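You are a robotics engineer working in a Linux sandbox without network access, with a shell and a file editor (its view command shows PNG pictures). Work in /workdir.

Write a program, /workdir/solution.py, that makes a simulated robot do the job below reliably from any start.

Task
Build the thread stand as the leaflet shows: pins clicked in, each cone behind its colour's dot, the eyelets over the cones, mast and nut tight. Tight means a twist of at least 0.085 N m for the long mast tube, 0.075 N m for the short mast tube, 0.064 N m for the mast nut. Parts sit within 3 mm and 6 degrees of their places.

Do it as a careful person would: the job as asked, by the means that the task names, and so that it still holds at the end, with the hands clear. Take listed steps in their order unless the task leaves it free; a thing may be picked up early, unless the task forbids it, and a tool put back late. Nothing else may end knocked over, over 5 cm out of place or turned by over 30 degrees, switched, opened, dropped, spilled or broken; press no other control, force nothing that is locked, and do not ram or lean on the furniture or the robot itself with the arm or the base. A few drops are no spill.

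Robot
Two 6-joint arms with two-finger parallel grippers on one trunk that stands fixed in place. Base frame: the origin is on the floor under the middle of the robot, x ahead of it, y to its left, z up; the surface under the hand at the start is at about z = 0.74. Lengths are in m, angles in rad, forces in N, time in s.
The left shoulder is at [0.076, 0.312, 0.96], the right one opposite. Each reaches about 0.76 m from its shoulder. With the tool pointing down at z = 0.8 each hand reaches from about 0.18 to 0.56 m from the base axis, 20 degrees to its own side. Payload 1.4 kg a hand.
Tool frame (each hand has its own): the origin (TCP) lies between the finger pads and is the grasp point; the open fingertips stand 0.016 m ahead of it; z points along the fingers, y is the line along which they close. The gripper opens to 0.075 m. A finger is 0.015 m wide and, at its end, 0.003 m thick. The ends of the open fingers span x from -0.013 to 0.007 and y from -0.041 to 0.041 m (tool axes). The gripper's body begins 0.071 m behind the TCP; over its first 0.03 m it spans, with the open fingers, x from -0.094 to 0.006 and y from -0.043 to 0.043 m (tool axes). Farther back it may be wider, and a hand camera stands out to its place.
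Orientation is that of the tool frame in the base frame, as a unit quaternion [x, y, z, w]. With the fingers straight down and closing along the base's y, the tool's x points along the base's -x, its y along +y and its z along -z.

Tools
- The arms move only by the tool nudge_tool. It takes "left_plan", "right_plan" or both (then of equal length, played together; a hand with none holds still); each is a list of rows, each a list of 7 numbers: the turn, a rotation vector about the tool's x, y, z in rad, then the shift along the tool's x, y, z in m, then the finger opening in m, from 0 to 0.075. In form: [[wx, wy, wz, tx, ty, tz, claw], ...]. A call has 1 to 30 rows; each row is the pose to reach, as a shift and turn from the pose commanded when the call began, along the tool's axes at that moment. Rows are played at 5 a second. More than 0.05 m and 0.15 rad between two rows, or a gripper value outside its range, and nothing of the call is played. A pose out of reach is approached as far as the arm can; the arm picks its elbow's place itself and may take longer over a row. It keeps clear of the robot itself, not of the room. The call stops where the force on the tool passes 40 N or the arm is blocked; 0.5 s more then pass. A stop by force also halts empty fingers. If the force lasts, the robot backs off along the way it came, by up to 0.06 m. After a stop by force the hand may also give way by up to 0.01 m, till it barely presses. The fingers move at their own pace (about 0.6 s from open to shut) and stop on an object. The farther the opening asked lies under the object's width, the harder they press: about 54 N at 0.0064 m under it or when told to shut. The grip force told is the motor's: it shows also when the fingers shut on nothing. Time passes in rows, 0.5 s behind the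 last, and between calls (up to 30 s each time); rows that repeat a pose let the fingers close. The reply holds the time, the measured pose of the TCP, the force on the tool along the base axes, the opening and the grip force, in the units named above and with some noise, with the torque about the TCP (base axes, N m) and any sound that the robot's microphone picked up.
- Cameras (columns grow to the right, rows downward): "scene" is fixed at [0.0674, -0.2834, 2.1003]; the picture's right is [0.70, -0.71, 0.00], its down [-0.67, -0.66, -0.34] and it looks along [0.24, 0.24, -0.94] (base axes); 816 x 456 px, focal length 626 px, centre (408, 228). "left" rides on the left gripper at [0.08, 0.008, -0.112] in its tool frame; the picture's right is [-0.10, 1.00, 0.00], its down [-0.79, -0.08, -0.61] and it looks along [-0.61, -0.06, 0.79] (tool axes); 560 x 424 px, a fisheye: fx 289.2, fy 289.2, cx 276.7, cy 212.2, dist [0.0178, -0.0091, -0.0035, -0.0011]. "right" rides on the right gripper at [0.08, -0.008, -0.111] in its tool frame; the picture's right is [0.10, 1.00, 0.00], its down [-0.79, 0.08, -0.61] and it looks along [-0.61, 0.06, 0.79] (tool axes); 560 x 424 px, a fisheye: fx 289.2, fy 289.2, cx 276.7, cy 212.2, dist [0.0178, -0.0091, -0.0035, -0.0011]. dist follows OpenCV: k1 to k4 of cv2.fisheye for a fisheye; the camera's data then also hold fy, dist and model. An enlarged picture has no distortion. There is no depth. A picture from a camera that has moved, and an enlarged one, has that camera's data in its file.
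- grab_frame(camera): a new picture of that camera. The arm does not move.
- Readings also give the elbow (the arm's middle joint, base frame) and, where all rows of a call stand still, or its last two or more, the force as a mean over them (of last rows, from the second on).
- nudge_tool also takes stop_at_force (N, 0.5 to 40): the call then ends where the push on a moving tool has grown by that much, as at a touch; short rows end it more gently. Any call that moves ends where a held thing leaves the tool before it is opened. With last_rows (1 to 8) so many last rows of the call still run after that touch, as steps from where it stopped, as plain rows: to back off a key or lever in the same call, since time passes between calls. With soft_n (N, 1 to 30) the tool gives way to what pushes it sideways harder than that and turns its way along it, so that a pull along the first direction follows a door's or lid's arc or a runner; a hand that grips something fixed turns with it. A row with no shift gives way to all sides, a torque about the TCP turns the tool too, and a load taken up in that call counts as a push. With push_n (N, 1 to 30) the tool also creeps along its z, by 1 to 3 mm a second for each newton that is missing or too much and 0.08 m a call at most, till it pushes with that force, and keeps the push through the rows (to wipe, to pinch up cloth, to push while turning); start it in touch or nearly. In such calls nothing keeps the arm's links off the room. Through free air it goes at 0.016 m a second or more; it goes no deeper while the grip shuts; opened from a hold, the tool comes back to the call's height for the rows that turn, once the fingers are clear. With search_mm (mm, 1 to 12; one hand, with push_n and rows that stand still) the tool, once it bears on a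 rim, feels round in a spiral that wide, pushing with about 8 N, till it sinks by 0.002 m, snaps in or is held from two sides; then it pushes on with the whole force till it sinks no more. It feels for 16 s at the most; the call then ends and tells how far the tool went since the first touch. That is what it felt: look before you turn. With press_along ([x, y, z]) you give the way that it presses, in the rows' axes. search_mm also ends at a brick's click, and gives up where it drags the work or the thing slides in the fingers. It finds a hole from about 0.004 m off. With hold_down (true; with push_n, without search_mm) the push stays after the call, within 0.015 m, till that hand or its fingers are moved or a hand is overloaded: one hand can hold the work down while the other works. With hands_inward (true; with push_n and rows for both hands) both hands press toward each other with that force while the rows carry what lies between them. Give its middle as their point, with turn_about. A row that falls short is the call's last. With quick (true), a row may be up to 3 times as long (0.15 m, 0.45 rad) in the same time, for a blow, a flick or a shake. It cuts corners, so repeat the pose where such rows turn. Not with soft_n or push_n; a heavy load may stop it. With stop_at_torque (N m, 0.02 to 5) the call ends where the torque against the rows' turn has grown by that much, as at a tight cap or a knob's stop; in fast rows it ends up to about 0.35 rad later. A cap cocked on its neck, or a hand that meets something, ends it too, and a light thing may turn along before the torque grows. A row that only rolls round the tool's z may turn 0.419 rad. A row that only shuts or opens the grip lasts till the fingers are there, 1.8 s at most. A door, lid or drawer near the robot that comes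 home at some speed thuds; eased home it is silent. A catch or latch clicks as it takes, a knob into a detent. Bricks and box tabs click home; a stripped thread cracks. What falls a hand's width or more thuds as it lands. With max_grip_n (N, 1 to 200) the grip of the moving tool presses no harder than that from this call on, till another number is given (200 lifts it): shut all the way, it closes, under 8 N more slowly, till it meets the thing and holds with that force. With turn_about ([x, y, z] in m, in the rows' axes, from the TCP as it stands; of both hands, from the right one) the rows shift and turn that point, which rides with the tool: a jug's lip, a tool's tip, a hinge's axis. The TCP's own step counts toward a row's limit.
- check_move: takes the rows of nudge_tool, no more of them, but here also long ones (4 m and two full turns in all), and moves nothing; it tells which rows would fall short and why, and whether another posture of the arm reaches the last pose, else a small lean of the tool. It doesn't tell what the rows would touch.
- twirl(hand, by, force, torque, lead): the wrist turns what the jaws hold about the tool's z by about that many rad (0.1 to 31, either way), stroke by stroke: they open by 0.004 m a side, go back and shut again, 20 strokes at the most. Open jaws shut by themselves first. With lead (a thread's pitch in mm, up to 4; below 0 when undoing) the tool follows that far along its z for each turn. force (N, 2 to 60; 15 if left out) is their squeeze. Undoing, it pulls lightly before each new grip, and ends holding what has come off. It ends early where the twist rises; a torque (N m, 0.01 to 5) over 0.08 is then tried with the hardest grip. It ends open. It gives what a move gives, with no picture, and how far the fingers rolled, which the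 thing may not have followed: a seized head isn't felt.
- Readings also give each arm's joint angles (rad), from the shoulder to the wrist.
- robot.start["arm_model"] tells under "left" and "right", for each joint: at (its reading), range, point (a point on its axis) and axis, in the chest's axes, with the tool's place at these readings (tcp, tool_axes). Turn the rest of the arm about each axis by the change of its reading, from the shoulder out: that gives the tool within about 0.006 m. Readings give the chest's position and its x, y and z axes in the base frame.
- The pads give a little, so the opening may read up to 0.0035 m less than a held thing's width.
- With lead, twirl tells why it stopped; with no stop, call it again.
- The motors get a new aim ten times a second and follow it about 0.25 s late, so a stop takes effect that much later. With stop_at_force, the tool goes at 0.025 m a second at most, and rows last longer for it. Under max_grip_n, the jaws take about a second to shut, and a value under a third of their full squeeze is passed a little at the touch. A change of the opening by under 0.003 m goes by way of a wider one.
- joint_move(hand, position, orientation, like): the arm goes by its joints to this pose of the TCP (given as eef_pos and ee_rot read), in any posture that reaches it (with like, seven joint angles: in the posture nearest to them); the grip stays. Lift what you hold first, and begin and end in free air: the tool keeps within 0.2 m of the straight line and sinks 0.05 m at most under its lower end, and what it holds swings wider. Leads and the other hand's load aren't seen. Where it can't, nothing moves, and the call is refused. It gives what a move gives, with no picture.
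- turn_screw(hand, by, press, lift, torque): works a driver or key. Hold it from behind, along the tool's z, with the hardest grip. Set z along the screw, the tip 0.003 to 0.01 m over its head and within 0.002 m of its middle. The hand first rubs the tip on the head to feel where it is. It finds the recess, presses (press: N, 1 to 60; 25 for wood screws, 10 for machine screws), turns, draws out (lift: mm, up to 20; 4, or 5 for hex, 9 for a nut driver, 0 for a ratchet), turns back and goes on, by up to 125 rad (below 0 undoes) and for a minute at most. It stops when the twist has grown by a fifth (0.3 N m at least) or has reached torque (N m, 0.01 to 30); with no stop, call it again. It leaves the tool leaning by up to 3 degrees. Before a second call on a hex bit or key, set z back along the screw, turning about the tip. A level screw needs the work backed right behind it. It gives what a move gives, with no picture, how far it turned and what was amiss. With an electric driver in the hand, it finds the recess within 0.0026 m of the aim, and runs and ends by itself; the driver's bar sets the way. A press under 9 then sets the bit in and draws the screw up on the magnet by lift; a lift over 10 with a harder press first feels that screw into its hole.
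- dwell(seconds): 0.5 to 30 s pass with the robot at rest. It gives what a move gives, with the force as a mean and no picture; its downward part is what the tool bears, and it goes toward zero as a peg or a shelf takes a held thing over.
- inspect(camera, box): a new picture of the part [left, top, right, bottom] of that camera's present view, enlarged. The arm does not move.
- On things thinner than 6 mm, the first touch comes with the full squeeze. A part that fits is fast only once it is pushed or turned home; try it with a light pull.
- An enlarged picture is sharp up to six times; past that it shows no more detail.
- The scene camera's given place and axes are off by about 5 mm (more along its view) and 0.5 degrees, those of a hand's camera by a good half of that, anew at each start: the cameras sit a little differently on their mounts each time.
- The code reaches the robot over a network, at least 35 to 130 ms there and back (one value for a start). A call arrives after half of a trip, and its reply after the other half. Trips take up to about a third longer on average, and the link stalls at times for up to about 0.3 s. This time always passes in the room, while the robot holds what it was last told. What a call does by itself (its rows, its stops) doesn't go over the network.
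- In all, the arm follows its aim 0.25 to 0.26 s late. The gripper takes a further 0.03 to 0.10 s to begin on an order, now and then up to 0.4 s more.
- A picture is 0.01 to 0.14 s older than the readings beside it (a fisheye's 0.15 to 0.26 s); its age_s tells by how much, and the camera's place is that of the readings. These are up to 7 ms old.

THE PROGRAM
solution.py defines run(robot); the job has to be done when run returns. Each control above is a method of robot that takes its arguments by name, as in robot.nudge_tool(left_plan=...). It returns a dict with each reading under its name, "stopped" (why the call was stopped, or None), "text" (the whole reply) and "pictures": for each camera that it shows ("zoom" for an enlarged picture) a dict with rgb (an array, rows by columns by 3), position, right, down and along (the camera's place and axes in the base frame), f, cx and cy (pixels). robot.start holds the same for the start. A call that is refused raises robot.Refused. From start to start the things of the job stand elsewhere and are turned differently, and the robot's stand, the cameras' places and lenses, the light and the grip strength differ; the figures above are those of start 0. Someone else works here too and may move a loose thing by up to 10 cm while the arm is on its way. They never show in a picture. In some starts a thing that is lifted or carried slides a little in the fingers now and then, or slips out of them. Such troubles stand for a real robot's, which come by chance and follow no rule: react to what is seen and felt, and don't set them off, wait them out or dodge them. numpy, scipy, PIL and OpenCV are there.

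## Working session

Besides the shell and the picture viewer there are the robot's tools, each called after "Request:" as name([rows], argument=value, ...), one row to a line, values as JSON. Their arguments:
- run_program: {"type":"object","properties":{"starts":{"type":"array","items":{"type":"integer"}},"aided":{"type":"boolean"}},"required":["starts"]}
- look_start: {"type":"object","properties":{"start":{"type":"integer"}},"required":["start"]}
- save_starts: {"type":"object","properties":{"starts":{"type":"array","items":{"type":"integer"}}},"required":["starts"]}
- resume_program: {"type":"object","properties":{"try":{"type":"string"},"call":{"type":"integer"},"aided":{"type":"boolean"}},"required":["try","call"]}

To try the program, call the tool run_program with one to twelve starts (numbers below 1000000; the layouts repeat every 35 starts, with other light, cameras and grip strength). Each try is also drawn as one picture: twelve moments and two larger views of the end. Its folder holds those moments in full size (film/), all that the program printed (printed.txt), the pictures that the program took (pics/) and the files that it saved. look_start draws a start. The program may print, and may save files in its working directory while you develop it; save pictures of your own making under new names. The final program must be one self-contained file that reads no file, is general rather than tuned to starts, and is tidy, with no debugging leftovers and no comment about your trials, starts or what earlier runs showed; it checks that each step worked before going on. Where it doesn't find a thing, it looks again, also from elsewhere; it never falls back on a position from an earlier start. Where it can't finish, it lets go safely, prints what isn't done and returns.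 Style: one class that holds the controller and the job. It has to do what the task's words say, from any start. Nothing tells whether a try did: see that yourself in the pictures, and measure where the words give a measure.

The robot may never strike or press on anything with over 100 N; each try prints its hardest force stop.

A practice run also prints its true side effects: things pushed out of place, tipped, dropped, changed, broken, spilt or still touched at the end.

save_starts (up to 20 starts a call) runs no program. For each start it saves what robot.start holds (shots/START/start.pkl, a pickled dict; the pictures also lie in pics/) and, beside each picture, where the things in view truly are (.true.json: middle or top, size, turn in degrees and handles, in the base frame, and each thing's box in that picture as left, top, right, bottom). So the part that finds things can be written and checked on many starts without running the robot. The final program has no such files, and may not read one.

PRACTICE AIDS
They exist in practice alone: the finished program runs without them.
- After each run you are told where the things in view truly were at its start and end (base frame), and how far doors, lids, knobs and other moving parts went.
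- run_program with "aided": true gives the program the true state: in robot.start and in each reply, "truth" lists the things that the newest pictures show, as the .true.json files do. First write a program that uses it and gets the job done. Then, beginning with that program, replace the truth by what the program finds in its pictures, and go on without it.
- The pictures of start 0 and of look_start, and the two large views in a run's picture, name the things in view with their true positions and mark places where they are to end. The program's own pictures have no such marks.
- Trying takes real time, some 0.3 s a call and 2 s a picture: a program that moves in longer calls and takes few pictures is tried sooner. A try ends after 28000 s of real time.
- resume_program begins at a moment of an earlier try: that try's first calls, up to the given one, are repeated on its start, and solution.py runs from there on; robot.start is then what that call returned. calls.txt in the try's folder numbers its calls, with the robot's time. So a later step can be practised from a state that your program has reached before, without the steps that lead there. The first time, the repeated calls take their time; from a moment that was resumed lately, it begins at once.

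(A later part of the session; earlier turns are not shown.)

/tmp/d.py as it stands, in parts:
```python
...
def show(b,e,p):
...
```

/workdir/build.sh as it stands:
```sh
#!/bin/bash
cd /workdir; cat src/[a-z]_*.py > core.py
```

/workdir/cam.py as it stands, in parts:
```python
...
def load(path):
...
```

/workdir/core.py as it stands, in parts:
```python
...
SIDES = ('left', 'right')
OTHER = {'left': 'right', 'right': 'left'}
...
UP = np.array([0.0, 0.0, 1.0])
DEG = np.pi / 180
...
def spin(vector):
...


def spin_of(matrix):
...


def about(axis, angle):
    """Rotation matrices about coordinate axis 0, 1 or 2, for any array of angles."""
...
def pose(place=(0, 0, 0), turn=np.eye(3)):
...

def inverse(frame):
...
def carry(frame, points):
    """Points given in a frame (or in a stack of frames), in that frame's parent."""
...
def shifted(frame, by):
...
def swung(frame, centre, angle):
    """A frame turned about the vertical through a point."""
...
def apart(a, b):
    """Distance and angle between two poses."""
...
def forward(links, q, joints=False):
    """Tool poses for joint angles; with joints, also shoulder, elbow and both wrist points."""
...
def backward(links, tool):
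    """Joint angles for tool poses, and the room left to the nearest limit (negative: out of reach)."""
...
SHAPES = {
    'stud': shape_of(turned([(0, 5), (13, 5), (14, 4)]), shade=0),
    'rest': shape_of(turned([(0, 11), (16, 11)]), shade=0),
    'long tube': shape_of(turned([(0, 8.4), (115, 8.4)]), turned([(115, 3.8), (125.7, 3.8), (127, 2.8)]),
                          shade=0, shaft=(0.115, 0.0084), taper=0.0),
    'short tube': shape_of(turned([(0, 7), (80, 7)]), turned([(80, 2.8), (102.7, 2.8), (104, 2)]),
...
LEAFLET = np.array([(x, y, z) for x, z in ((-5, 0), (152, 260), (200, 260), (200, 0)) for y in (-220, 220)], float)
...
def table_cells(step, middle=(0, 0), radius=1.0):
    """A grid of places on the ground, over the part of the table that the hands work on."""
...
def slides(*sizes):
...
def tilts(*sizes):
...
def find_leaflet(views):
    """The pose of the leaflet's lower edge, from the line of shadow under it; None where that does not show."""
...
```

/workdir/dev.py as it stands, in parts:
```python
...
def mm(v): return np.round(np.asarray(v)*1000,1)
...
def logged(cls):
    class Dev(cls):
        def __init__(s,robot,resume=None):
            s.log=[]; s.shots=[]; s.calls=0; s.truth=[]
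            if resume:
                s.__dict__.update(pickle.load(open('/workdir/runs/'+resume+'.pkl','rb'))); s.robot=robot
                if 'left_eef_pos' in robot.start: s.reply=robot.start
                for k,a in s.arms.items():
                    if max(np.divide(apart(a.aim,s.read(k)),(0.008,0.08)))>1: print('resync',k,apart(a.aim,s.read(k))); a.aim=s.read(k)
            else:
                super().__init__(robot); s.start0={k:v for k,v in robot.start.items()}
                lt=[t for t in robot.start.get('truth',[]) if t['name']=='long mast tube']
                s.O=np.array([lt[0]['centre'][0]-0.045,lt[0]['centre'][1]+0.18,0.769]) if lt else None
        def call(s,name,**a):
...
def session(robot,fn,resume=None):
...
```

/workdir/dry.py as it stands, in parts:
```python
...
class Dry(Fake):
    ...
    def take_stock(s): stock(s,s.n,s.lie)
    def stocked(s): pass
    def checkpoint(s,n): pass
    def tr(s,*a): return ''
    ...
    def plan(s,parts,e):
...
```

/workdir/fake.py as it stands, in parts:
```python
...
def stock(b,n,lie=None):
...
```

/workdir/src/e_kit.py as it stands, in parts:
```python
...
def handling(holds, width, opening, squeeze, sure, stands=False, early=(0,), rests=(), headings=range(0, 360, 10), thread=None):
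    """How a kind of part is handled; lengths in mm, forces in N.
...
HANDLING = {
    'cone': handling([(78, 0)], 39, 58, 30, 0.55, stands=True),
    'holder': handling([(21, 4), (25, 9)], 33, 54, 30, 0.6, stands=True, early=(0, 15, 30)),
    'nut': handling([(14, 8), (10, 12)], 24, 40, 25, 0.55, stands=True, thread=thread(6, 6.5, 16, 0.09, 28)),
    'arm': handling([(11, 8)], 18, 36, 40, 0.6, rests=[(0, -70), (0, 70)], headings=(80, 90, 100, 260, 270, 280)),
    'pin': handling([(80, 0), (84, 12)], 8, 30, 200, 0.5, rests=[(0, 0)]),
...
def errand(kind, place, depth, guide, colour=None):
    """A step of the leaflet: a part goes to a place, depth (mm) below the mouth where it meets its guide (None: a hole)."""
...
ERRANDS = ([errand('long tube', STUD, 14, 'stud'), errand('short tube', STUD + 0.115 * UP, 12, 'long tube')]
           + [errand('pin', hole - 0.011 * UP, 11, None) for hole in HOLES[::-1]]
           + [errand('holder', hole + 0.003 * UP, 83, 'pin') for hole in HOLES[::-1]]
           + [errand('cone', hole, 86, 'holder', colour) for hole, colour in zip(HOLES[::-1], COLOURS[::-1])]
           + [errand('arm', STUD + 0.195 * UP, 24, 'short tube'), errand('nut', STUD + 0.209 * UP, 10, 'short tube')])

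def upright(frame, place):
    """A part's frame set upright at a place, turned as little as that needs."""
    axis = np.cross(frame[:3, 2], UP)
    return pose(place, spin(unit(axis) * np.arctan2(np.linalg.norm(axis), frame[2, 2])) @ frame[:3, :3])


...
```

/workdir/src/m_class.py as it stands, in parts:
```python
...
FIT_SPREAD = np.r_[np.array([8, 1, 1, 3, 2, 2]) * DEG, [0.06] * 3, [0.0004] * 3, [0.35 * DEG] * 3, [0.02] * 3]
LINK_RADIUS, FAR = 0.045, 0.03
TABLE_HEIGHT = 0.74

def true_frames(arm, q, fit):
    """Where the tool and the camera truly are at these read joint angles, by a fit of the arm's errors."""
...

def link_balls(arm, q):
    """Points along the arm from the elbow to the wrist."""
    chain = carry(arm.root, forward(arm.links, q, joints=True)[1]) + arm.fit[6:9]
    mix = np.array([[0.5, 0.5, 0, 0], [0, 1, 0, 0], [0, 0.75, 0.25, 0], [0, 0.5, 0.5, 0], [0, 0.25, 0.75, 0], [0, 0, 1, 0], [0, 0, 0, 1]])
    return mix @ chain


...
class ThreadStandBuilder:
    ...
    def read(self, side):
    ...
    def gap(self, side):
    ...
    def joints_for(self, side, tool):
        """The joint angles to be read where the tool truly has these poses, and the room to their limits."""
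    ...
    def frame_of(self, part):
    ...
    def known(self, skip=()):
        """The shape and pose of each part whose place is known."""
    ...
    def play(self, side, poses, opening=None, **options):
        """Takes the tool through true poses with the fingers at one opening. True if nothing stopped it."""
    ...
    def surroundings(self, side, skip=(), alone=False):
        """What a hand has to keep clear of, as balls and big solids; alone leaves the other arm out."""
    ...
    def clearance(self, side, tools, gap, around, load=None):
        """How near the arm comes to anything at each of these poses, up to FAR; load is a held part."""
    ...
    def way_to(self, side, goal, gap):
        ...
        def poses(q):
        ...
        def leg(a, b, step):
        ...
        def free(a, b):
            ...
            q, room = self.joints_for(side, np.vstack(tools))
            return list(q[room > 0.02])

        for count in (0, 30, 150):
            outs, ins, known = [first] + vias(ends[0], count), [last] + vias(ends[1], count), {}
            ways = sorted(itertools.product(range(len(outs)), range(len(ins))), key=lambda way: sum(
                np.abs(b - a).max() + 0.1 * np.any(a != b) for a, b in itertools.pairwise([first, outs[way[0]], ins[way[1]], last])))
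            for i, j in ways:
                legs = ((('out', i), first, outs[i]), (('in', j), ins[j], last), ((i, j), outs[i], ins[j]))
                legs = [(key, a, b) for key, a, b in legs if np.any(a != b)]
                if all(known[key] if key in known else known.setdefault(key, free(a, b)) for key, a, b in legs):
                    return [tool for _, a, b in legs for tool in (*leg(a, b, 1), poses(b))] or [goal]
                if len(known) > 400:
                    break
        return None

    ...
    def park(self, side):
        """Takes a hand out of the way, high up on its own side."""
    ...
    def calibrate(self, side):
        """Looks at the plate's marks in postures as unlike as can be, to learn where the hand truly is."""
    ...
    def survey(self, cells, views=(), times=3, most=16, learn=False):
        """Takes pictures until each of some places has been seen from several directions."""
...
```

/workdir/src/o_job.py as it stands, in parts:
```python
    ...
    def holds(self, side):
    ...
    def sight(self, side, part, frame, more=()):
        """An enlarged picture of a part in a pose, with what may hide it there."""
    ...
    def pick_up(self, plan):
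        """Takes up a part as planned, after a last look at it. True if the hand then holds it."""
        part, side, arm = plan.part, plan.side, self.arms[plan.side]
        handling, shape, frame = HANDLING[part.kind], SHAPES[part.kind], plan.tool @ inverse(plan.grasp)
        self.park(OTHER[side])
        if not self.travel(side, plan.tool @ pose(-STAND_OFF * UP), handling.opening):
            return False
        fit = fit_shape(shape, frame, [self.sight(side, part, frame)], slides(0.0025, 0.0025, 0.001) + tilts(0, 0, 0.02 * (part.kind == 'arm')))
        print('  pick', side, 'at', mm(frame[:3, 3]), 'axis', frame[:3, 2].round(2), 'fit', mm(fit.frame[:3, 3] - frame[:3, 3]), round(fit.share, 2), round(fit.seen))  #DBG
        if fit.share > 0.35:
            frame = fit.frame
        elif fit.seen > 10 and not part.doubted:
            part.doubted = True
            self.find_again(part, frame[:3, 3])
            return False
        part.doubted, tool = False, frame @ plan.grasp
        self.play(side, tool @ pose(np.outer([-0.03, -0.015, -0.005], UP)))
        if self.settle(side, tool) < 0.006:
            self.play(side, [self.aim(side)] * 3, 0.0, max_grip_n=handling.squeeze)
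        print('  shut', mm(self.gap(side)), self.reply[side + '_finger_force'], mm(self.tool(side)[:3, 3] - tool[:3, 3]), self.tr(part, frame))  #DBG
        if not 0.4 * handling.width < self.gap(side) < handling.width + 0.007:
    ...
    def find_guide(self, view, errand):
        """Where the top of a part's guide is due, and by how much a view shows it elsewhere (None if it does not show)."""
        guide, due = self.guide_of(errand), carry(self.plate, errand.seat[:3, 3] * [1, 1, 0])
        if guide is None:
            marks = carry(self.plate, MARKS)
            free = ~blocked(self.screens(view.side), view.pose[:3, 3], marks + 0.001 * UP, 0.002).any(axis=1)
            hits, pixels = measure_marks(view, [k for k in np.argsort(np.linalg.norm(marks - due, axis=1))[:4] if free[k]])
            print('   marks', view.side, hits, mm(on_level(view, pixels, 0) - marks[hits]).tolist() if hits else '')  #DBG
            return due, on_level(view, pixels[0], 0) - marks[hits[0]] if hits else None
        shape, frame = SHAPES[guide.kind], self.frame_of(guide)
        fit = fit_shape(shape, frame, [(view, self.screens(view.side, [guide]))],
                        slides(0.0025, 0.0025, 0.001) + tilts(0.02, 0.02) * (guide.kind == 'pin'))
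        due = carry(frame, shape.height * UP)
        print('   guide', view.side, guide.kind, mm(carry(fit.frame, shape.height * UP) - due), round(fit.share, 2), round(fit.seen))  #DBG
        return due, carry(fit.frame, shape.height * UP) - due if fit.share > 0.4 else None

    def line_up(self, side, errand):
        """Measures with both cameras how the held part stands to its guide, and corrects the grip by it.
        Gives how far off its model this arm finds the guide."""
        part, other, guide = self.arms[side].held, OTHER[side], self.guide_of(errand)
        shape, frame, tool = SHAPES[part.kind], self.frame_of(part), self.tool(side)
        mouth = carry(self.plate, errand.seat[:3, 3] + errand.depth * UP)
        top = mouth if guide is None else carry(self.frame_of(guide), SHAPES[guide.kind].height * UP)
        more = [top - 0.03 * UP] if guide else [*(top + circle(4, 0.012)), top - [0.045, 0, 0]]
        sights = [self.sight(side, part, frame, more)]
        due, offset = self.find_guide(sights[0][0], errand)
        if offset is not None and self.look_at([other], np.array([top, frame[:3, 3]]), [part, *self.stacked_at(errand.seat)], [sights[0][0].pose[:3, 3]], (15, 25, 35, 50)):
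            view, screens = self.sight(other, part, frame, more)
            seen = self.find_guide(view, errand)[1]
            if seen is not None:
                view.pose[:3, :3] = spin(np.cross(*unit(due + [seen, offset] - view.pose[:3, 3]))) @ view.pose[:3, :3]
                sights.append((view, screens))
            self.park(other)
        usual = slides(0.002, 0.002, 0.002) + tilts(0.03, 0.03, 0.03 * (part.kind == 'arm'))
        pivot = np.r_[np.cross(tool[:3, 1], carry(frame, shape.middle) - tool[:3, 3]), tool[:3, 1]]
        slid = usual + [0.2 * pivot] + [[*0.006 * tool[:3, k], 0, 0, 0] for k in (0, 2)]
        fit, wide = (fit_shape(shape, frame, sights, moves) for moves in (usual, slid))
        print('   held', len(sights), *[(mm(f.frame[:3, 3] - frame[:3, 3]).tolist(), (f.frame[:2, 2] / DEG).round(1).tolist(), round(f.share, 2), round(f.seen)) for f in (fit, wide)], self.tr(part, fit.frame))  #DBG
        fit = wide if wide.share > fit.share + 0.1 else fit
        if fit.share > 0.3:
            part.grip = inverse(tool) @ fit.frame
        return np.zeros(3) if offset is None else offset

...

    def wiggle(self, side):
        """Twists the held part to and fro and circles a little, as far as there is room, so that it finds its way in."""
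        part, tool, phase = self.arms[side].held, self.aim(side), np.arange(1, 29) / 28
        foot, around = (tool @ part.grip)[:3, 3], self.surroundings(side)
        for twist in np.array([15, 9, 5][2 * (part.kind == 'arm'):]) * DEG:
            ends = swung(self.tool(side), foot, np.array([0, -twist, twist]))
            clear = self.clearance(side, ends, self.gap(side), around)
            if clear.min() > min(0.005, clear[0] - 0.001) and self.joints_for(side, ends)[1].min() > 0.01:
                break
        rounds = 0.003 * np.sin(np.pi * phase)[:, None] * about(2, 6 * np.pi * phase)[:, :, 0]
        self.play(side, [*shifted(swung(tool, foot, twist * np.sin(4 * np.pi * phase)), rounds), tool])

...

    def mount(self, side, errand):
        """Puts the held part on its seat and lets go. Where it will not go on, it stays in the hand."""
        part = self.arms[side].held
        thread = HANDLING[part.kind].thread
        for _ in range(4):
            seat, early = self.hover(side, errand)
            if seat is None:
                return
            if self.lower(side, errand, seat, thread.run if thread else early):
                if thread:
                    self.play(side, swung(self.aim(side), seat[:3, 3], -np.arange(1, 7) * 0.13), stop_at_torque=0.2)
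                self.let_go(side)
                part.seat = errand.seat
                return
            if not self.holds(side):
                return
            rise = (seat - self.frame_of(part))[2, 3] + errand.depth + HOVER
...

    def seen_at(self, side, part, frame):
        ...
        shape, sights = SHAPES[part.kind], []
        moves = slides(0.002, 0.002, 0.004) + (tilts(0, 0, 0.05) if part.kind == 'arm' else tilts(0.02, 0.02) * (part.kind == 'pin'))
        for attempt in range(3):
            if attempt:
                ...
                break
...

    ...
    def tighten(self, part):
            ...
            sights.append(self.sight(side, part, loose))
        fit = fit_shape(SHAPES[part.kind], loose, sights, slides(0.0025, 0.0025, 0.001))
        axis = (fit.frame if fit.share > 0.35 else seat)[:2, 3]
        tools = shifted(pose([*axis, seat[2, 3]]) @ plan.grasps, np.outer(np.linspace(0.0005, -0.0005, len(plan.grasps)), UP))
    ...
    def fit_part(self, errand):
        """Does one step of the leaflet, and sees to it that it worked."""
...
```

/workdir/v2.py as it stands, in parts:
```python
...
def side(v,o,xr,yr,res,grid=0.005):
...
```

```bash
cd /workdir && python - <<'E'
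p='src/m_class.py'; s=open(p).read()
old=s[s.index("                legs = ((('out', i), first"):s.index("                if len(known) > 400")]
new='''                legs = ((('out', i), first, outs[i]), ((i, j), outs[i], ins[j]), (('in', j), ins[j], last))
                legs = [(key, a, b) for key, a, b in legs if np.any(a != b)]
                if all(known[key] if key in known else known.setdefault(key, free(a, b)) for key, a, b in legs[::2] + legs[1:2]):
                    return [tool for _, a, b in legs for tool in (*leg(a, b, 1), poses(b))] or [goal]
'''
s=s.replace(old,new); open(p,'w').write(s)
E
./build.sh; cat > /tmp/k.py <<'E'
import sys; sys.path.insert(0,'/workdir')
from an import *
def jac(links,q):
    T=forward(links,q); J=[]
    for i in range(6):
        d=np.zeros(6); d[i]=1e-4; U=forward(links,q+d); J.append(np.r_[U[:3,3]-T[:3,3],spin_of(U[:3,:3]@T[:3,:3].T)]/1e-4)
    return np.array(J).T
def series(run):
    D=pickle.load(open(f'/workdir/runs/{run}/log.pkl','rb')); b=ThreadStandBuilder(Record(start=D['start'])); out=[]
    aim={s:b.arms[s].aim for s in SIDES}
    for k,(n,a,r) in enumerate(D['log']):
        if n!='nudge_tool': continue
        b.reply=r
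        for s in SIDES:
            if s+'_plan' in a:
                p=a[s+'_plan']; aim[s]=aim[s]@pose(p[-1][3:6],spin(p[-1][:3]))
                d,an=apart(aim[s],b.read(s))
                if r['stopped'] or ('out of reach' in r['text'] and (d>0.005 or an>2*DEG)): aim[s]=b.read(s); continue
                L=b.arms[s].links; q=backward(L,b.read(s))[0]; qc=backward(L,aim[s])[0]
                W=np.r_[r[s+'_force'],r[s+'_wrist_torque']]
                out.append(Record(k=k+1,side=s,q=q,dq=qc-q,tau=-jac(L,q).T@W,W=W,rows=len(p),still=len(p)>1 and np.allclose(p[-1],p[-2])))
    return out
if __name__=='__main__':
  for run in sys.argv[1:]:
    S=series(run)
    for s in SIDES:
        A=[x for x in S if x.side==s and x.still]; dq=np.array([x.dq for x in A]); tau=np.array([x.tau for x in A])
        fit=[np.polyfit(dq[:,i],tau[:,i],1) for i in range(6)]
        print(run,s,len(A),'k',np.round([f[0] for f in fit],1),'off',np.round([f[1] for f in fit],2),'res',np.round([np.std(tau[:,i]-np.polyval(fit[i],dq[:,i])) for i in range(6)],2),'sd dq',np.degrees(dq.std(axis=0)).round(2),'max',np.degrees(np.abs(dq).max(axis=0)).round(1))
E
python /tmp/k.py 021_start100 021_start108
```

```text
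021_start100 left 167 k [34.1 87.  60.3 14.2 10.   5. ] off [ 0.01  0.21  0.39  0.14 -0.01 -0.01] res [0.35 1.02 0.93 0.43 0.14 0.07] sd dq [0.13 0.42 0.39 1.61 0.57 0.46] max [0.5 1.3 1.8 5.9 2.2 1.2]
021_start100 right 79 k [ 10.5  -4.4  32.6 -22.8   4.9   7.5] off [0.05 0.05 0.02 0.   0.   0.01] res [0.26 0.44 0.56 0.38 0.1  0.05] sd dq [0.16 0.28 0.4  0.37 0.3  0.34] max [0.7 0.8 1.4 1.2 0.8 1.4]
021_start108 left 90 k [ 5.6 26.8 21.8 13.2  3.4  3.3] off [ 0.01  0.48  0.21  0.03 -0.03  0.  ] res [0.3  1.34 0.95 0.52 0.12 0.07] sd dq [0.19 0.47 0.81 1.07 0.45 0.35] max [0.7 1.5 2.5 5.5 1.2 1. ]
021_start108 right 94 k [ 2.  -4.2 12.6  6.2 -1.7  3.1] off [ 0.01  0.13  0.1  -0.13  0.04 -0.03] res [0.5  0.81 0.87 0.61 0.14 0.1 ] sd dq [0.3  0.55 0.87 0.69 0.39 0.55] max [1.6 1.8 2.9 2.  2.  1.5]
```

```bash
cd /workdir && cat > /tmp/a.py <<'E'
import sys; sys.path.insert(0,'/tmp')
from k import *
for run,ks in (('021_start100',list(range(310,319))+list(range(327,336))),('021_start108',range(280,290))):
  for x in series(run):
    if x.k in ks: print(x.k,x.side[0],'dq',np.degrees(x.dq).round(2),'tau',x.tau.round(2),'W',x.W)
E
python /tmp/a.py | cut -c1-190
```

```text
310 l dq [-0.03  0.39 -0.15 -0.63  0.36 -0.07] tau [-0.06  0.13  0.09  0.02  0.02 -0.01] W [ 0.1   0.1   0.3   0.02  0.01 -0.01]
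311 l dq [-0.05  0.28 -0.03 -0.65  0.34 -0.09] tau [-0.71  0.44  0.17  0.03  0.22 -0.06] W [ 0.6   1.4   1.    0.01 -0.01  0.01]
312 l dq [-0.08  0.66  0.11 -1.03  0.39 -0.02] tau [ 0.27  2.19  0.71 -0.03 -0.2   0.08] W [-2.5   2.1   5.6   0.19  0.15 -0.01]
313 l dq [-0.06  0.82  0.15 -0.32  0.19  0.21] tau [-0.01  3.87  1.88  0.42 -0.13  0.02] W [-2.2   2.6   9.2   0.3   0.17 -0.01]
314 l dq [-0.14  0.76  0.33  0.82 -0.01  0.34] tau [ 0.06  3.44  2.03  0.65 -0.12  0.07] W [-1.2   1.1   7.8   0.22  0.16  0.04]
315 l dq [-0.12  0.68  0.24  2.83 -0.29  0.48] tau [ 0.04  3.6   2.37  0.86 -0.11  0.04] W [-0.6   0.5   8.    0.25  0.17  0.03]
316 l dq [-0.08  0.31  0.26  4.74 -0.32  0.45] tau [ 0.74  1.72  2.02  1.07 -0.32  0.08] W [ 0.8  -3.1   2.6  -0.19 -0.02 -0.01]
317 l dq [ 0.01  0.32  0.29  5.57 -0.16  0.3 ] tau [ 0.14  2.74  3.01  1.58 -0.12 -0.04] W [ 2.2  -2.9   4.4  -0.2  -0.09 -0.02]
318 l dq [ 0.01  0.58  0.23  5.85 -0.1   0.2 ] tau [ 0.01  2.71  2.79  1.4  -0.07 -0.03] W [ 1.9  -2.2   4.8  -0.09 -0.02 -0.01]
327 l dq [-0.18  0.32  0.15 -0.9   0.24  0.27] tau [-0.06 -0.26 -0.56 -0.34  0.02  0.06] W [-0.9   1.1  -0.2   0.02  0.03  0.04]
328 l dq [-0.18  0.21  0.21 -1.    0.05  0.12] tau [-0.04  0.4   0.47  0.23  0.01 -0.01] W [ 0.5  -0.5   0.7   0.01  0.    0.01]
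329 l dq [-0.1   0.5   0.42 -0.81 -0.24  0.34] tau [-0.22  1.11  0.61  0.17  0.01  0.03] W [-0.2   0.8   2.5   0.03  0.04  0.03]
330 l dq [-0.14  0.47  0.47 -0.8  -0.37  0.36] tau [-0.11  2.57  1.31  0.27 -0.12  0.1 ] W [-1.1   1.5   6.1   0.18  0.17  0.03]
331 l dq [-0.16  0.59  0.56 -0.15 -0.65  0.33] tau [-0.01  2.83  1.58  0.4  -0.17  0.12] W [-1.    1.1   6.6   0.19  0.2   0.03]
332 l dq [-0.09  0.58  0.57  0.98 -0.87  0.52] tau [-0.01  3.45  2.03  0.61 -0.19  0.11] W [-1.    1.1   7.9   0.22  0.2   0.03]
333 l dq [-0.1   0.63  0.64  2.08 -1.29  0.68] tau [ 0.3   4.36  2.84  1.02 -0.32  0.15] W [-1.1   0.2   9.6   0.2   0.2   0.06]
334 l dq [-0.05  0.62  0.47  3.44 -1.51  0.99] tau [ 0.45  3.05  2.41  1.04 -0.3   0.1 ] W [-0.1  -1.3   6.2   0.02  0.1   0.03]
335 l dq [-0.13  0.62  0.66  4.19 -2.16  0.88] tau [ 0.91  3.47  3.04  1.4  -0.46  0.1 ] W [ 0.1  -2.9   6.7  -0.02  0.08  0.02]
280 l dq [ 0.02  0.7  -1.55  0.56 -0.29 -0.21] tau [-0.04 -0.56 -1.19 -0.86 -0.05  0.07] W [-3.2   3.5  -0.2  -0.01 -0.03  0.03]
281 l dq [ 0.17  0.42 -0.81  0.47  0.09  0.03] tau [ 0.02 -1.12 -1.32 -0.83 -0.07  0.07] W [-2.3   2.5  -1.2   0.    0.04 -0.02]
282 l dq [ 0.09  0.19 -0.24  0.   -0.14 -0.07] tau [-0.11  0.69  0.46  0.18  0.03 -0.02] W [ 0.2   0.    1.1   0.04 -0.01  0.01]
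283 l dq [ 0.03  0.52  0.04 -0.26 -0.32  0.05] tau [-0.4   3.18  1.46  0.21 -0.09  0.08] W [-1.5   2.5   5.9   0.15  0.16  0.01]
284 l dq [ 0.16  0.56  0.22  0.34 -0.31  0.52] tau [ 0.05  3.62  1.02 -0.35 -0.28  0.15] W [-4.6   4.9   7.5   0.3   0.22  0.  ]
285 l dq [ 0.05  0.42  0.45  1.57 -0.79  0.57] tau [ 0.27  4.35  2.15  0.5  -0.31  0.11] W [-2.5   2.1   7.8   0.16  0.15  0.  ]
286 l dq [ 0.16  0.32  0.94  2.25 -0.58  0.77] tau [-0.15  5.18  2.95  0.95 -0.16  0.09] W [-1.    1.3   8.9   0.2   0.18  0.05]
287 l dq [ 0.2   0.3   1.07  3.27 -0.55  0.66] tau [ 0.27  4.4   2.75  1.07 -0.22  0.03] W [-0.5  -0.1   7.2   0.09  0.07  0.01]
288 l dq [ 0.17  0.37  0.77  4.88 -0.69  0.56] tau [-0.45  4.61  2.84  1.17 -0.08  0.01] W [-0.1   1.1   7.5  -0.02  0.04  0.01]
289 l dq [ 0.25  0.22  1.27  5.48 -0.74  0.57] tau [ 0.19  5.26  3.67  1.64 -0.21 -0.04] W [ 0.8  -1.2   8.2   0.03  0.04 -0.04]
```

```bash
cd /workdir
sed -i 's/\[0\]-0.045,lt/[0]-0.0473,lt/' dev.py fake.py && python - <<'E'
p='/workdir/src/m_class.py'; s=open(p).read()
s=s.replace("LINK_RADIUS, FAR = 0.045, 0.03\n","STIFFNESS = np.array([200, 200, 200, 12, 12, 12])\nLINK_RADIUS, FAR = 0.045, 0.03\n")
s=s.replace('''def link_balls(arm, q):''','''def pushing(arm, q, point, force):
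    """The angles that the soft joints have to aim at, for a point on the tool to push straight down with a force."""
    heights = carry(forward(arm.links, q + 1e-4 * np.eye(7, 6)), point)[:, 2]
    return q - force * (heights[:6] - heights[6]) / 1e-4 / STIFFNESS


def link_balls(arm, q):''')
open(p,'w').write(s)

p='/workdir/src/o_job.py'; s=open(p).read()
old=s[s.index("    def wiggle(self, side):"):s.index("    def mount(self, side, errand):")]
new='''    def wiggle(self, side, radius):
        """Twists the held part to and fro, as far as there is room, and takes it round a circle, so that it finds its way in."""
        part, tool, phase = self.arms[side].held, self.aim(side), np.arange(12) * np.pi / 5.5
        foot, around = (tool @ part.grip)[:3, 3], self.surroundings(side)
        for twist in np.array([12, 8, 4][2 * (part.kind == 'arm'):]) * DEG:
            ends = swung(self.tool(side), foot, np.array([0, -twist, twist]))
            clear = self.clearance(side, ends, self.gap(side), around)
            if clear.min() > min(0.005, clear[0] - 0.001) and self.joints_for(side, ends)[1].min() > 0.01:
                break
        self.play(side, [*shifted(swung(tool, foot, twist * np.sin(2 * phase)), radius * about(2, phase)[:, :, 0]), tool])

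    def lower(self, side, errand, seat, end):
        """Lowers the held part along its guide to a height over its seat; a pin is pressed home. True if it got there."""
        arm, clicks, drift = self.arms[side], self.clicks, np.zeros(3)
        part = arm.held

        def feed(height, gains=(0.6, 0.6, 0), force=0):
            q = self.joints_for(side, shifted(seat, drift + height * UP) @ inverse(part.grip))[0]
            self.play(side, [true_frames(arm, pushing(arm, q, part.grip[:3, 3], force), arm.fit)[0]] * 2)
            place = self.frame_of(part)[:3, 3] - seat[:3, 3]
            drift[:] -= (place - height * UP) * gains
            print('   feed', mm(height), force or '', mm(place), (self.frame_of(part)[:2, 2] / DEG).round(1), self.reply[side + '_force'])  #DBG
            return place[2]

        def get_down(height, gains):
            for radius in (0, 0.002, 0.003, 0.004):
                if radius:
                    self.wiggle(side, radius)
                if feed(height, gains) < max(height + 0.003, end + 0.002):
                    return self.holds(side)
            return False

        for height in (0.014, 0.01, 0.007, 0.005, 0.003):
            feed(errand.depth + height, (0.6, 0.6, 0.5))
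        for height in (0.001, -0.001, -0.003):
            feed(errand.depth + height)
        self.peek(side, part)  #DBG
        if not get_down(errand.depth - 0.005, (0.6, 0.6, 0)):
            self.peek(side, part)  #DBG
            return False
        if part.kind != 'pin':
            return all(get_down(height, (0.2, 0.2, 0)) for height in (*np.arange(errand.depth - 0.012, end, -0.008), end - 0.002))
        height, force = errand.depth - 0.005, 2
        while force < 20 and self.clicks == clicks:
            reached = feed(height, force=force)
            height, force = min(height, reached - 0.001), force + (1 if reached < height else 2.5)
        self.peek(side, part)  #DBG
        feed(height)
        return self.clicks > clicks

'''
s=s.replace(old,new)
s=s.replace("slides(0.0025, 0.0025, 0.001) + tilts(0, 0, 0.02 * (part.kind == 'arm')))","slides(0.0025, 0.0025, 0.001) + sways(part, 0.015))")
s=s.replace("""                        slides(0.0025, 0.0025, 0.001) + tilts(0.02, 0.02) * (guide.kind == 'pin'))""","""                        slides(0.0025, 0.0025, 0.001) + sways(guide, 0.015))""")
s=s.replace("tilts(0.03, 0.03, 0.03 * (part.kind == 'arm'))","sways(part, 0.03)")
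s=s.replace("moves = slides(0.002, 0.002, 0.004) + (tilts(0, 0, 0.05) if part.kind == 'arm' else tilts(0.02, 0.02) * (part.kind == 'pin'))","moves = slides(0.002, 0.002, 0.004) + sways(part, 0.02)")
s=s.replace("sights, slides(0.0025, 0.0025, 0.001))","sights, slides(0.0025, 0.0025, 0.001) + sways(part, 0.015))")
s=s.replace("axis = (fit.frame if fit.share > 0.35 else seat)[:2, 3]","axis = carry(fit.frame if fit.share > 0.35 else seat, handling.hold[0] * UP)[:2]")
s=s.replace("""        if fit.share > 0.35:
            frame = fit.frame
""","""        if fit.share > 0.35:
            hold = plan.grasp[2, 3] * UP
            frame = fit.frame if part.kind == 'arm' else shifted(frame, carry(fit.frame, hold) - carry(frame, hold))
""")
s=s.replace("(f.frame[:2, 2] / DEG).round(1).tolist(), round(f.share, 2), round(f.seen))","(f.frame[:2, 2] / DEG).round(1).tolist(), round(float(f.share), 2), round(f.seen))")
s=s.replace("print('   marks', view.side, hits,","print('   marks', view.side, list(map(int, hits)),")
open(p,'w').write(s)

p='/workdir/src/e_kit.py'; s=open(p).read()
s=s.replace('''def upright(frame''','''def sways(part, size):
    """The ways in which a part may be turned from its pose, as far as they show."""
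    return tilts(size, size, 2 * size * (part.kind == 'arm'))


def upright(frame''')
open(p,'w').write(s)

p='/workdir/dev.py'; s=open(p).read()
s=s.replace("        def stocked(s):","""        PEEK=False
        def peek(s,side,part):
            if s.PEEK:
                F=s.frame_of(part); s.sight(side,part,F,[F[:3,3]-0.012*UP]); print('   peek',s.calls,mm(carry(F,SHAPES[part.kind].middle)),s.tr(part,F))
        def cheat_stock(s):
            views=[]
            for side in SIDES: s.park(OTHER[side]); views+=s.calibrate(side)
            views=s.survey(table_cells(0.04),views,times=2,learn=True); edge=find_leaflet(views)
            if edge is not None: s.leaflet=carry(edge,LEAFLET/1000)
            import fake
            s.T=s.start0['truth']; roots={k:a.root for k,a in s.arms.items()}; lf=s.leaflet
            s.T=max([s.start0['truth']]+[v['truth'] for v in s.shots],key=len); fake.stock(s,0,0); s.leaflet=lf
            for k,a in s.arms.items(): a.root=roots[k]
        def stocked(s):""")
open(p,'w').write(s)
p='/workdir/dry.py'; s=open(p).read()
s=s.replace("    def stocked(s): pass","    def stocked(s): pass\n    def peek(s,*a): pass")
open(p,'w').write(s)
E
./build.sh; cat > solution.py <<'E'
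import sys; sys.path.insert(0,'/workdir')
from dev import *
def job(b):
    b.cheat_stock(); b.checkpoint('e0'); b.PEEK=True
    for k,e in enumerate(ERRANDS[2:10]):
        HANDLING['pin']=handling([(50,0),(65,0),(80,0)] if k%2==0 else [(80,0)], 8, 30, 200, 0.5, rests=[(0, 0)])
        if k>=4: b.PEEK=False
        b.fit_part(e)
    for e in ERRANDS[10:14]: b.fit_part(e)
def run(robot): session(robot,job)
E
timeout 500 python dry.py 30 && grep -c feed /tmp/dry_30.txt
```

```text
30 cpu 37 t 1119 calls 611 pics 76 [] []
238
```

Request:
run_program(starts=[100,108,110,113,116,118], aided=true)

```text
start 100: the program ran to its end; ended at 303 s after 208 calls; force stops 0; side effects: none; picture: runs/022_start100/film.png
truly, at the start (base frame, m): cone holder middle [0.305, 0.186, 0.768], turned 163.0 degrees; cone holder middle [0.517, 0.367, 0.757], turned 22.0 degrees; cone holder middle [0.444, 0.389, 0.757], turned -157.0 degrees; cone holder middle [0.261, 0.303, 0.768], turned 164.0 degrees; overlock cone middle [0.35, -0.245, 0.801], turned -90.0 degrees; overlock cone middle [0.265, -0.16, 0.801], turned -90.0 degrees; overlock cone middle [0.265, -0.245, 0.801], turned -90.0 degrees; overlock cone middle [0.35, -0.16, 0.801], turned -90.0 degrees; thread guide arm middle [0.287, 0.02, 0.766], turned -90.0 degrees; spool pin middle [0.41, 0.2, 0.801], turned -90.0 degrees; spool pin middle [0.41, 0.248, 0.801], turned -90.0 degrees; spool pin middle [0.46, 0.224, 0.801], turned -90.0 degrees; spool pin middle [0.46, 0.272, 0.801], turned -90.0 degrees; long mast tube middle [0.45, -0.16, 0.814], turned -90.0 degrees; short mast tube middle [0.45, -0.23, 0.803], turned -90.0 degrees; mast nut middle [0.48, 0.3, 0.758], turned -90.0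 degrees
truly, at the end (base frame, m): cone holder middle [0.305, 0.186, 0.768], turned 163.0 degrees; cone holder middle [0.517, 0.367, 0.757], turned 22.0 degrees; cone holder middle [0.444, 0.389, 0.757], turned -157.0 degrees; cone holder middle [0.261, 0.303, 0.768], turned 164.0 degrees; overlock cone middle [0.35, -0.245, 0.801], turned -90.0 degrees; overlock cone middle [0.265, -0.16, 0.801], turned -90.0 degrees; overlock cone middle [0.265, -0.245, 0.801], turned -90.0 degrees; overlock cone middle [0.35, -0.16, 0.801], turned -90.0 degrees; thread guide arm middle [0.287, 0.02, 0.766], turned -90.0 degrees; spool pin middle [0.405, 0.053, 0.807], turned -141.0 degrees; spool pin middle [0.405, -0.079, 0.807], turned -143.0 degrees; spool pin middle [0.46, 0.224, 0.801], turned -85.0 degrees; spool pin middle [0.405, -0.013, 0.807], turned -113.0 degrees; long mast tube middle [0.45, -0.16, 0.814], turned -90.0 degrees; short mast tube middle [0.45, -0.23, 0.803], turned -90.0 degrees; mast nut middle [0.48, 0.3, 0.758], turned -90.0 degrees

start 108: the program ran to its end; ended at 682 s after 487 calls; force stops 0; side effects: none; picture: runs/022_start108/film.png
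truly, at the start (base frame, m): cone holder middle [0.566, 0.286, 0.757], turned 32.0 degrees; cone holder middle [0.294, 0.09, 0.757], turned 135.0 degrees; cone holder middle [0.297, -0.11, 0.762], turned 40.0 degrees; cone holder middle [0.388, 0.175, 0.768], turned 26.0 degrees; overlock cone middle [0.45, -0.345, 0.801], turned -90.0 degrees; overlock cone middle [0.375, -0.269, 0.801], turned 65.0 degrees; overlock cone middle [0.365, -0.345, 0.801], turned -90.0 degrees; overlock cone middle [0.45, -0.26, 0.801], turned -90.0 degrees; thread guide arm middle [0.387, -0.08, 0.766], turned -90.0 degrees; spool pin middle [0.51, 0.1, 0.801], turned -90.0 degrees; spool pin middle [0.51, 0.148, 0.801], turned -90.0 degrees; spool pin middle [0.56, 0.124, 0.801], turned -90.0 degrees; spool pin middle [0.56, 0.172, 0.801], turned -90.0 degrees; long mast tube middle [0.55, -0.26, 0.814], turned -90.0 degrees; short mast tube middle [0.55, -0.33, 0.803], turned -90.0 degrees; mast nut middle [0.58, 0.2, 0.758], turned -90.0 degrees
truly, at the end (base frame, m): cone holder middle [0.505, -0.112, 0.789], turned 101.0 degrees; cone holder middle [0.505, 0.018, 0.789], turned 136.0 degrees; cone holder middle [0.505, -0.177, 0.789], turned -3.0 degrees; cone holder middle [0.505, -0.047, 0.789], turned 52.0 degrees; overlock cone middle [0.505, 0.019, 0.819], turned -85.0 degrees; overlock cone middle [0.505, -0.046, 0.819], turned 55.0 degrees; overlock cone middle [0.506, -0.112, 0.819], turned -70.0 degrees; overlock cone middle [0.505, -0.177, 0.819], turned -75.0 degrees; thread guide arm middle [0.387, -0.08, 0.766], turned -90.0 degrees; spool pin middle [0.505, -0.047, 0.807], turned -141.0 degrees; spool pin middle [0.505, -0.112, 0.807], turned -70.0 degrees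; spool pin middle [0.505, 0.018, 0.807], turned -100.0 degrees; spool pin middle [0.504, -0.177, 0.807], turned -75.0 degrees; long mast tube middle [0.55, -0.26, 0.814], turned -90.0 degrees; short mast tube middle [0.55, -0.33, 0.803], turned -90.0 degrees; mast nut middle [0.58, 0.2, 0.758], turned -90.0 degrees

start 110: the program ran to its end; ended at 551 s after 337 calls; force stops 0; side effects: none; picture: runs/022_start110/film.png
truly, at the start (base frame, m): cone holder middle [0.197, 0.064, 0.762], turned -141.0 degrees; cone holder middle [0.228, 0.294, 0.768], turned 102.0 degrees; cone holder middle [0.503, 0.373, 0.757], turned 38.0 degrees; cone holder middle [0.4, 0.36, 0.762], turned 106.0 degrees; overlock cone middle [0.35, -0.245, 0.801], turned -90.0 degrees; overlock cone middle [0.248, -0.17, 0.801], turned 126.0 degrees; overlock cone middle [0.275, -0.253, 0.801], turned 86.0 degrees; overlock cone middle [0.35, -0.16, 0.801], turned -90.0 degrees; thread guide arm middle [0.287, 0.02, 0.766], turned -90.0 degrees; spool pin middle [0.41, 0.2, 0.801], turned -90.0 degrees; spool pin middle [0.41, 0.248, 0.801], turned -90.0 degrees; spool pin middle [0.46, 0.224, 0.801], turned -90.0 degrees; spool pin middle [0.46, 0.272, 0.801], turned -90.0 degrees; long mast tube middle [0.45, -0.16, 0.814], turned -90.0 degrees; short mast tube middle [0.45, -0.23, 0.803], turned -90.0 degrees; mast nut middle [0.48, 0.3, 0.758], turned -90.0 degrees
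truly, at the end (base frame, m): cone holder middle [0.197, 0.064, 0.762], turned -141.0 degrees; cone holder middle [0.228, 0.294, 0.768], turned 102.0 degrees; cone holder middle [0.503, 0.373, 0.757], turned 38.0 degrees; cone holder middle [0.405, -0.077, 0.789], turned -90.0 degrees; overlock cone middle [0.35, -0.245, 0.801], turned -90.0 degrees; overlock cone middle [0.248, -0.17, 0.801], turned 126.0 degrees; overlock cone middle [0.275, -0.253, 0.801], turned 86.0 degrees; overlock cone middle [0.35, -0.16, 0.801], turned -90.0 degrees; thread guide arm middle [0.287, 0.02, 0.766], turned -90.0 degrees; spool pin middle [0.405, 0.052, 0.807], turned -140.0 degrees; spool pin middle [0.405, -0.077, 0.807], turned -141.0 degrees; spool pin middle [0.405, 0.118, 0.807], turned -100.0 degrees; spool pin middle [0.405, -0.013, 0.807], turned -109.0 degrees; long mast tube middle [0.45, -0.16, 0.814], turned -90.0 degrees; short mast tube middle [0.45, -0.23, 0.803], turned -90.0 degrees; mast nut middle [0.48, 0.3, 0.758], turned -90.0 degrees

start 113: the program ran to its end; ended at 332 s after 211 calls; force stops 0; side effects: stand pin is still touched; picture: runs/022_start113/film.png
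truly, at the start (base frame, m): cone holder middle [0.413, 0.341, 0.757], turned -180.0 degrees; cone holder middle [0.21, 0.292, 0.764], turned -119.0 degrees; cone holder middle [0.527, 0.32, 0.757], turned 78.0 degrees; cone holder middle [0.217, 0.163, 0.768], turned 104.0 degrees; overlock cone middle [0.35, -0.295, 0.801], turned -90.0 degrees; overlock cone middle [0.265, -0.21, 0.801], turned -90.0 degrees; overlock cone middle [0.247, -0.306, 0.801], turned -67.0 degrees; overlock cone middle [0.35, -0.21, 0.801], turned -90.0 degrees; thread guide arm middle [0.287, -0.03, 0.766], turned -90.0 degrees; spool pin middle [0.41, 0.15, 0.801], turned -90.0 degrees; spool pin middle [0.41, 0.198, 0.801], turned -90.0 degrees; spool pin middle [0.46, 0.174, 0.801], turned -90.0 degrees; spool pin middle [0.46, 0.222, 0.801], turned -90.0 degrees; long mast tube middle [0.45, -0.21, 0.814], turned -90.0 degrees; short mast tube middle [0.45, -0.28, 0.803], turned -90.0 degrees; mast nut middle [0.47, 0.264, 0.758], turned -6.0 degrees
truly, at the end (base frame, m): cone holder middle [0.413, 0.341, 0.757], turned -180.0 degrees; cone holder middle [0.21, 0.292, 0.764], turned -119.0 degrees; cone holder middle [0.527, 0.32, 0.757], turned 78.0 degrees; cone holder middle [0.217, 0.163, 0.768], turned 104.0 degrees; overlock cone middle [0.351, -0.295, 0.801], turned -90.0 degrees; overlock cone middle [0.266, -0.21, 0.801], turned -90.0 degrees; overlock cone middle [0.248, -0.306, 0.801], turned -67.0 degrees; overlock cone middle [0.351, -0.21, 0.801], turned -90.0 degrees; thread guide arm middle [0.288, -0.03, 0.766], turned -90.0 degrees; spool pin middle [0.397, -0.127, 0.84], turned -148.0 degrees; spool pin middle [0.409, -0.131, 0.809], turned -147.0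 degrees; spool pin middle [0.46, 0.174, 0.801], turned -90.0 degrees; spool pin middle [0.46, 0.222, 0.801], turned -90.0 degrees; long mast tube middle [0.451, -0.21, 0.814], turned -90.0 degrees; short mast tube middle [0.451, -0.28, 0.803], turned -90.0 degrees; mast nut middle [0.47, 0.264, 0.758], turned -6.0 degrees

start 116: the program ran to its end; ended at 647 s after 387 calls; force stops 0; side effects: none; picture: runs/022_start116/film.png
truly, at the start (base frame, m): cone holder middle [0.196, 0.285, 0.762], turned 123.0 degrees; cone holder middle [0.243, 0.118, 0.768], turned -38.0 degrees; cone holder middle [0.538, 0.253, 0.757], turned -2.0 degrees; cone holder middle [0.323, 0.283, 0.768], turned 163.0 degrees; overlock cone middle [0.35, -0.295, 0.801], turned -90.0 degrees; overlock cone middle [0.265, -0.21, 0.801], turned -90.0 degrees; overlock cone middle [0.265, -0.295, 0.801], turned -90.0 degrees; overlock cone middle [0.35, -0.21, 0.801], turned -90.0 degrees; thread guide arm middle [0.287, -0.03, 0.766], turned -90.0 degrees; spool pin middle [0.41, 0.15, 0.801], turned -90.0 degrees; spool pin middle [0.41, 0.198, 0.801], turned -90.0 degrees; spool pin middle [0.46, 0.174, 0.801], turned -90.0 degrees; spool pin middle [0.46, 0.222, 0.801], turned -90.0 degrees; long mast tube middle [0.45, -0.21, 0.814], turned -90.0 degrees; short mast tube middle [0.45, -0.28, 0.803], turned -90.0 degrees; mast nut middle [0.48, 0.25, 0.758], turned -90.0 degrees
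truly, at the end (base frame, m): cone holder middle [0.195, 0.285, 0.762], turned 123.0 degrees; cone holder middle [0.243, 0.118, 0.768], turned -38.0 degrees; cone holder middle [0.404, -0.128, 0.789], turned -63.0 degrees; cone holder middle [0.404, -0.063, 0.789], turned 163.0 degrees; overlock cone middle [0.35, -0.295, 0.801], turned -90.0 degrees; overlock cone middle [0.265, -0.21, 0.801], turned -90.0 degrees; overlock cone middle [0.265, -0.295, 0.801], turned -90.0 degrees; overlock cone middle [0.35, -0.21, 0.801], turned -90.0 degrees; thread guide arm middle [0.287, -0.03, 0.766], turned -90.0 degrees; spool pin middle [0.404, 0.002, 0.807], turned -141.0 degrees; spool pin middle [0.404, -0.128, 0.806], turned -142.0 degrees; spool pin middle [0.404, 0.067, 0.807], turned -99.0 degrees; spool pin middle [0.404, -0.063, 0.807], turned -100.0 degrees; long mast tube middle [0.45, -0.21, 0.814], turned -90.0 degrees; short mast tube middle [0.45, -0.28, 0.803], turned -90.0 degrees; mast nut middle [0.48, 0.25, 0.758], turned -90.0 degrees

start 118: the program ran to its end; ended at 545 s after 330 calls; force stops 0; side effects: none; picture: runs/022_start118/film.png
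truly, at the start (base frame, m): cone holder middle [0.196, 0.111, 0.762], turned -64.0 degrees; cone holder middle [0.425, 0.392, 0.757], turned 64.0 degrees; cone holder middle [0.289, 0.351, 0.764], turned 26.0 degrees; cone holder middle [0.357, 0.199, 0.768], turned 37.0 degrees; overlock cone middle [0.35, -0.245, 0.801], turned -90.0 degrees; overlock cone middle [0.282, -0.177, 0.801], turned 5.0 degrees; overlock cone middle [0.265, -0.245, 0.801], turned -90.0 degrees; overlock cone middle [0.35, -0.16, 0.801], turned -90.0 degrees; thread guide arm middle [0.287, 0.02, 0.766], turned -90.0 degrees; spool pin middle [0.41, 0.2, 0.801], turned -90.0 degrees; spool pin middle [0.41, 0.248, 0.801], turned -90.0 degrees; spool pin middle [0.46, 0.224, 0.801], turned -90.0 degrees; spool pin middle [0.46, 0.272, 0.801], turned -90.0 degrees; long mast tube middle [0.45, -0.16, 0.814], turned -90.0 degrees; short mast tube middle [0.45, -0.23, 0.803], turned -90.0 degrees; mast nut middle [0.48, 0.3, 0.758], turned -90.0 degrees
truly, at the end (base frame, m): cone holder middle [0.196, 0.111, 0.762], turned -64.0 degrees; cone holder middle [0.404, -0.078, 0.789], turned 54.0 degrees; cone holder middle [0.289, 0.351, 0.764], turned 26.0 degrees; cone holder middle [0.357, 0.199, 0.768], turned 38.0 degrees; overlock cone middle [0.35, -0.245, 0.801], turned -90.0 degrees; overlock cone middle [0.282, -0.177, 0.801], turned 5.0 degrees; overlock cone middle [0.265, -0.245, 0.801], turned -90.0 degrees; overlock cone middle [0.35, -0.16, 0.801], turned -90.0 degrees; thread guide arm middle [0.287, 0.02, 0.766], turned -90.0 degrees; spool pin middle [0.404, 0.052, 0.807], turned -141.0 degrees; spool pin middle [0.404, -0.078, 0.807], turned -144.0 degrees; spool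 pin middle [0.404, 0.117, 0.806], turned -100.0 degrees; spool pin middle [0.405, -0.013, 0.807], turned -109.0 degrees; long mast tube middle [0.45, -0.16, 0.814], turned -90.0 degrees; short mast tube middle [0.45, -0.23, 0.803], turned -90.0 degrees; mast nut middle [0.48, 0.3, 0.758], turned -90.0 degrees
```

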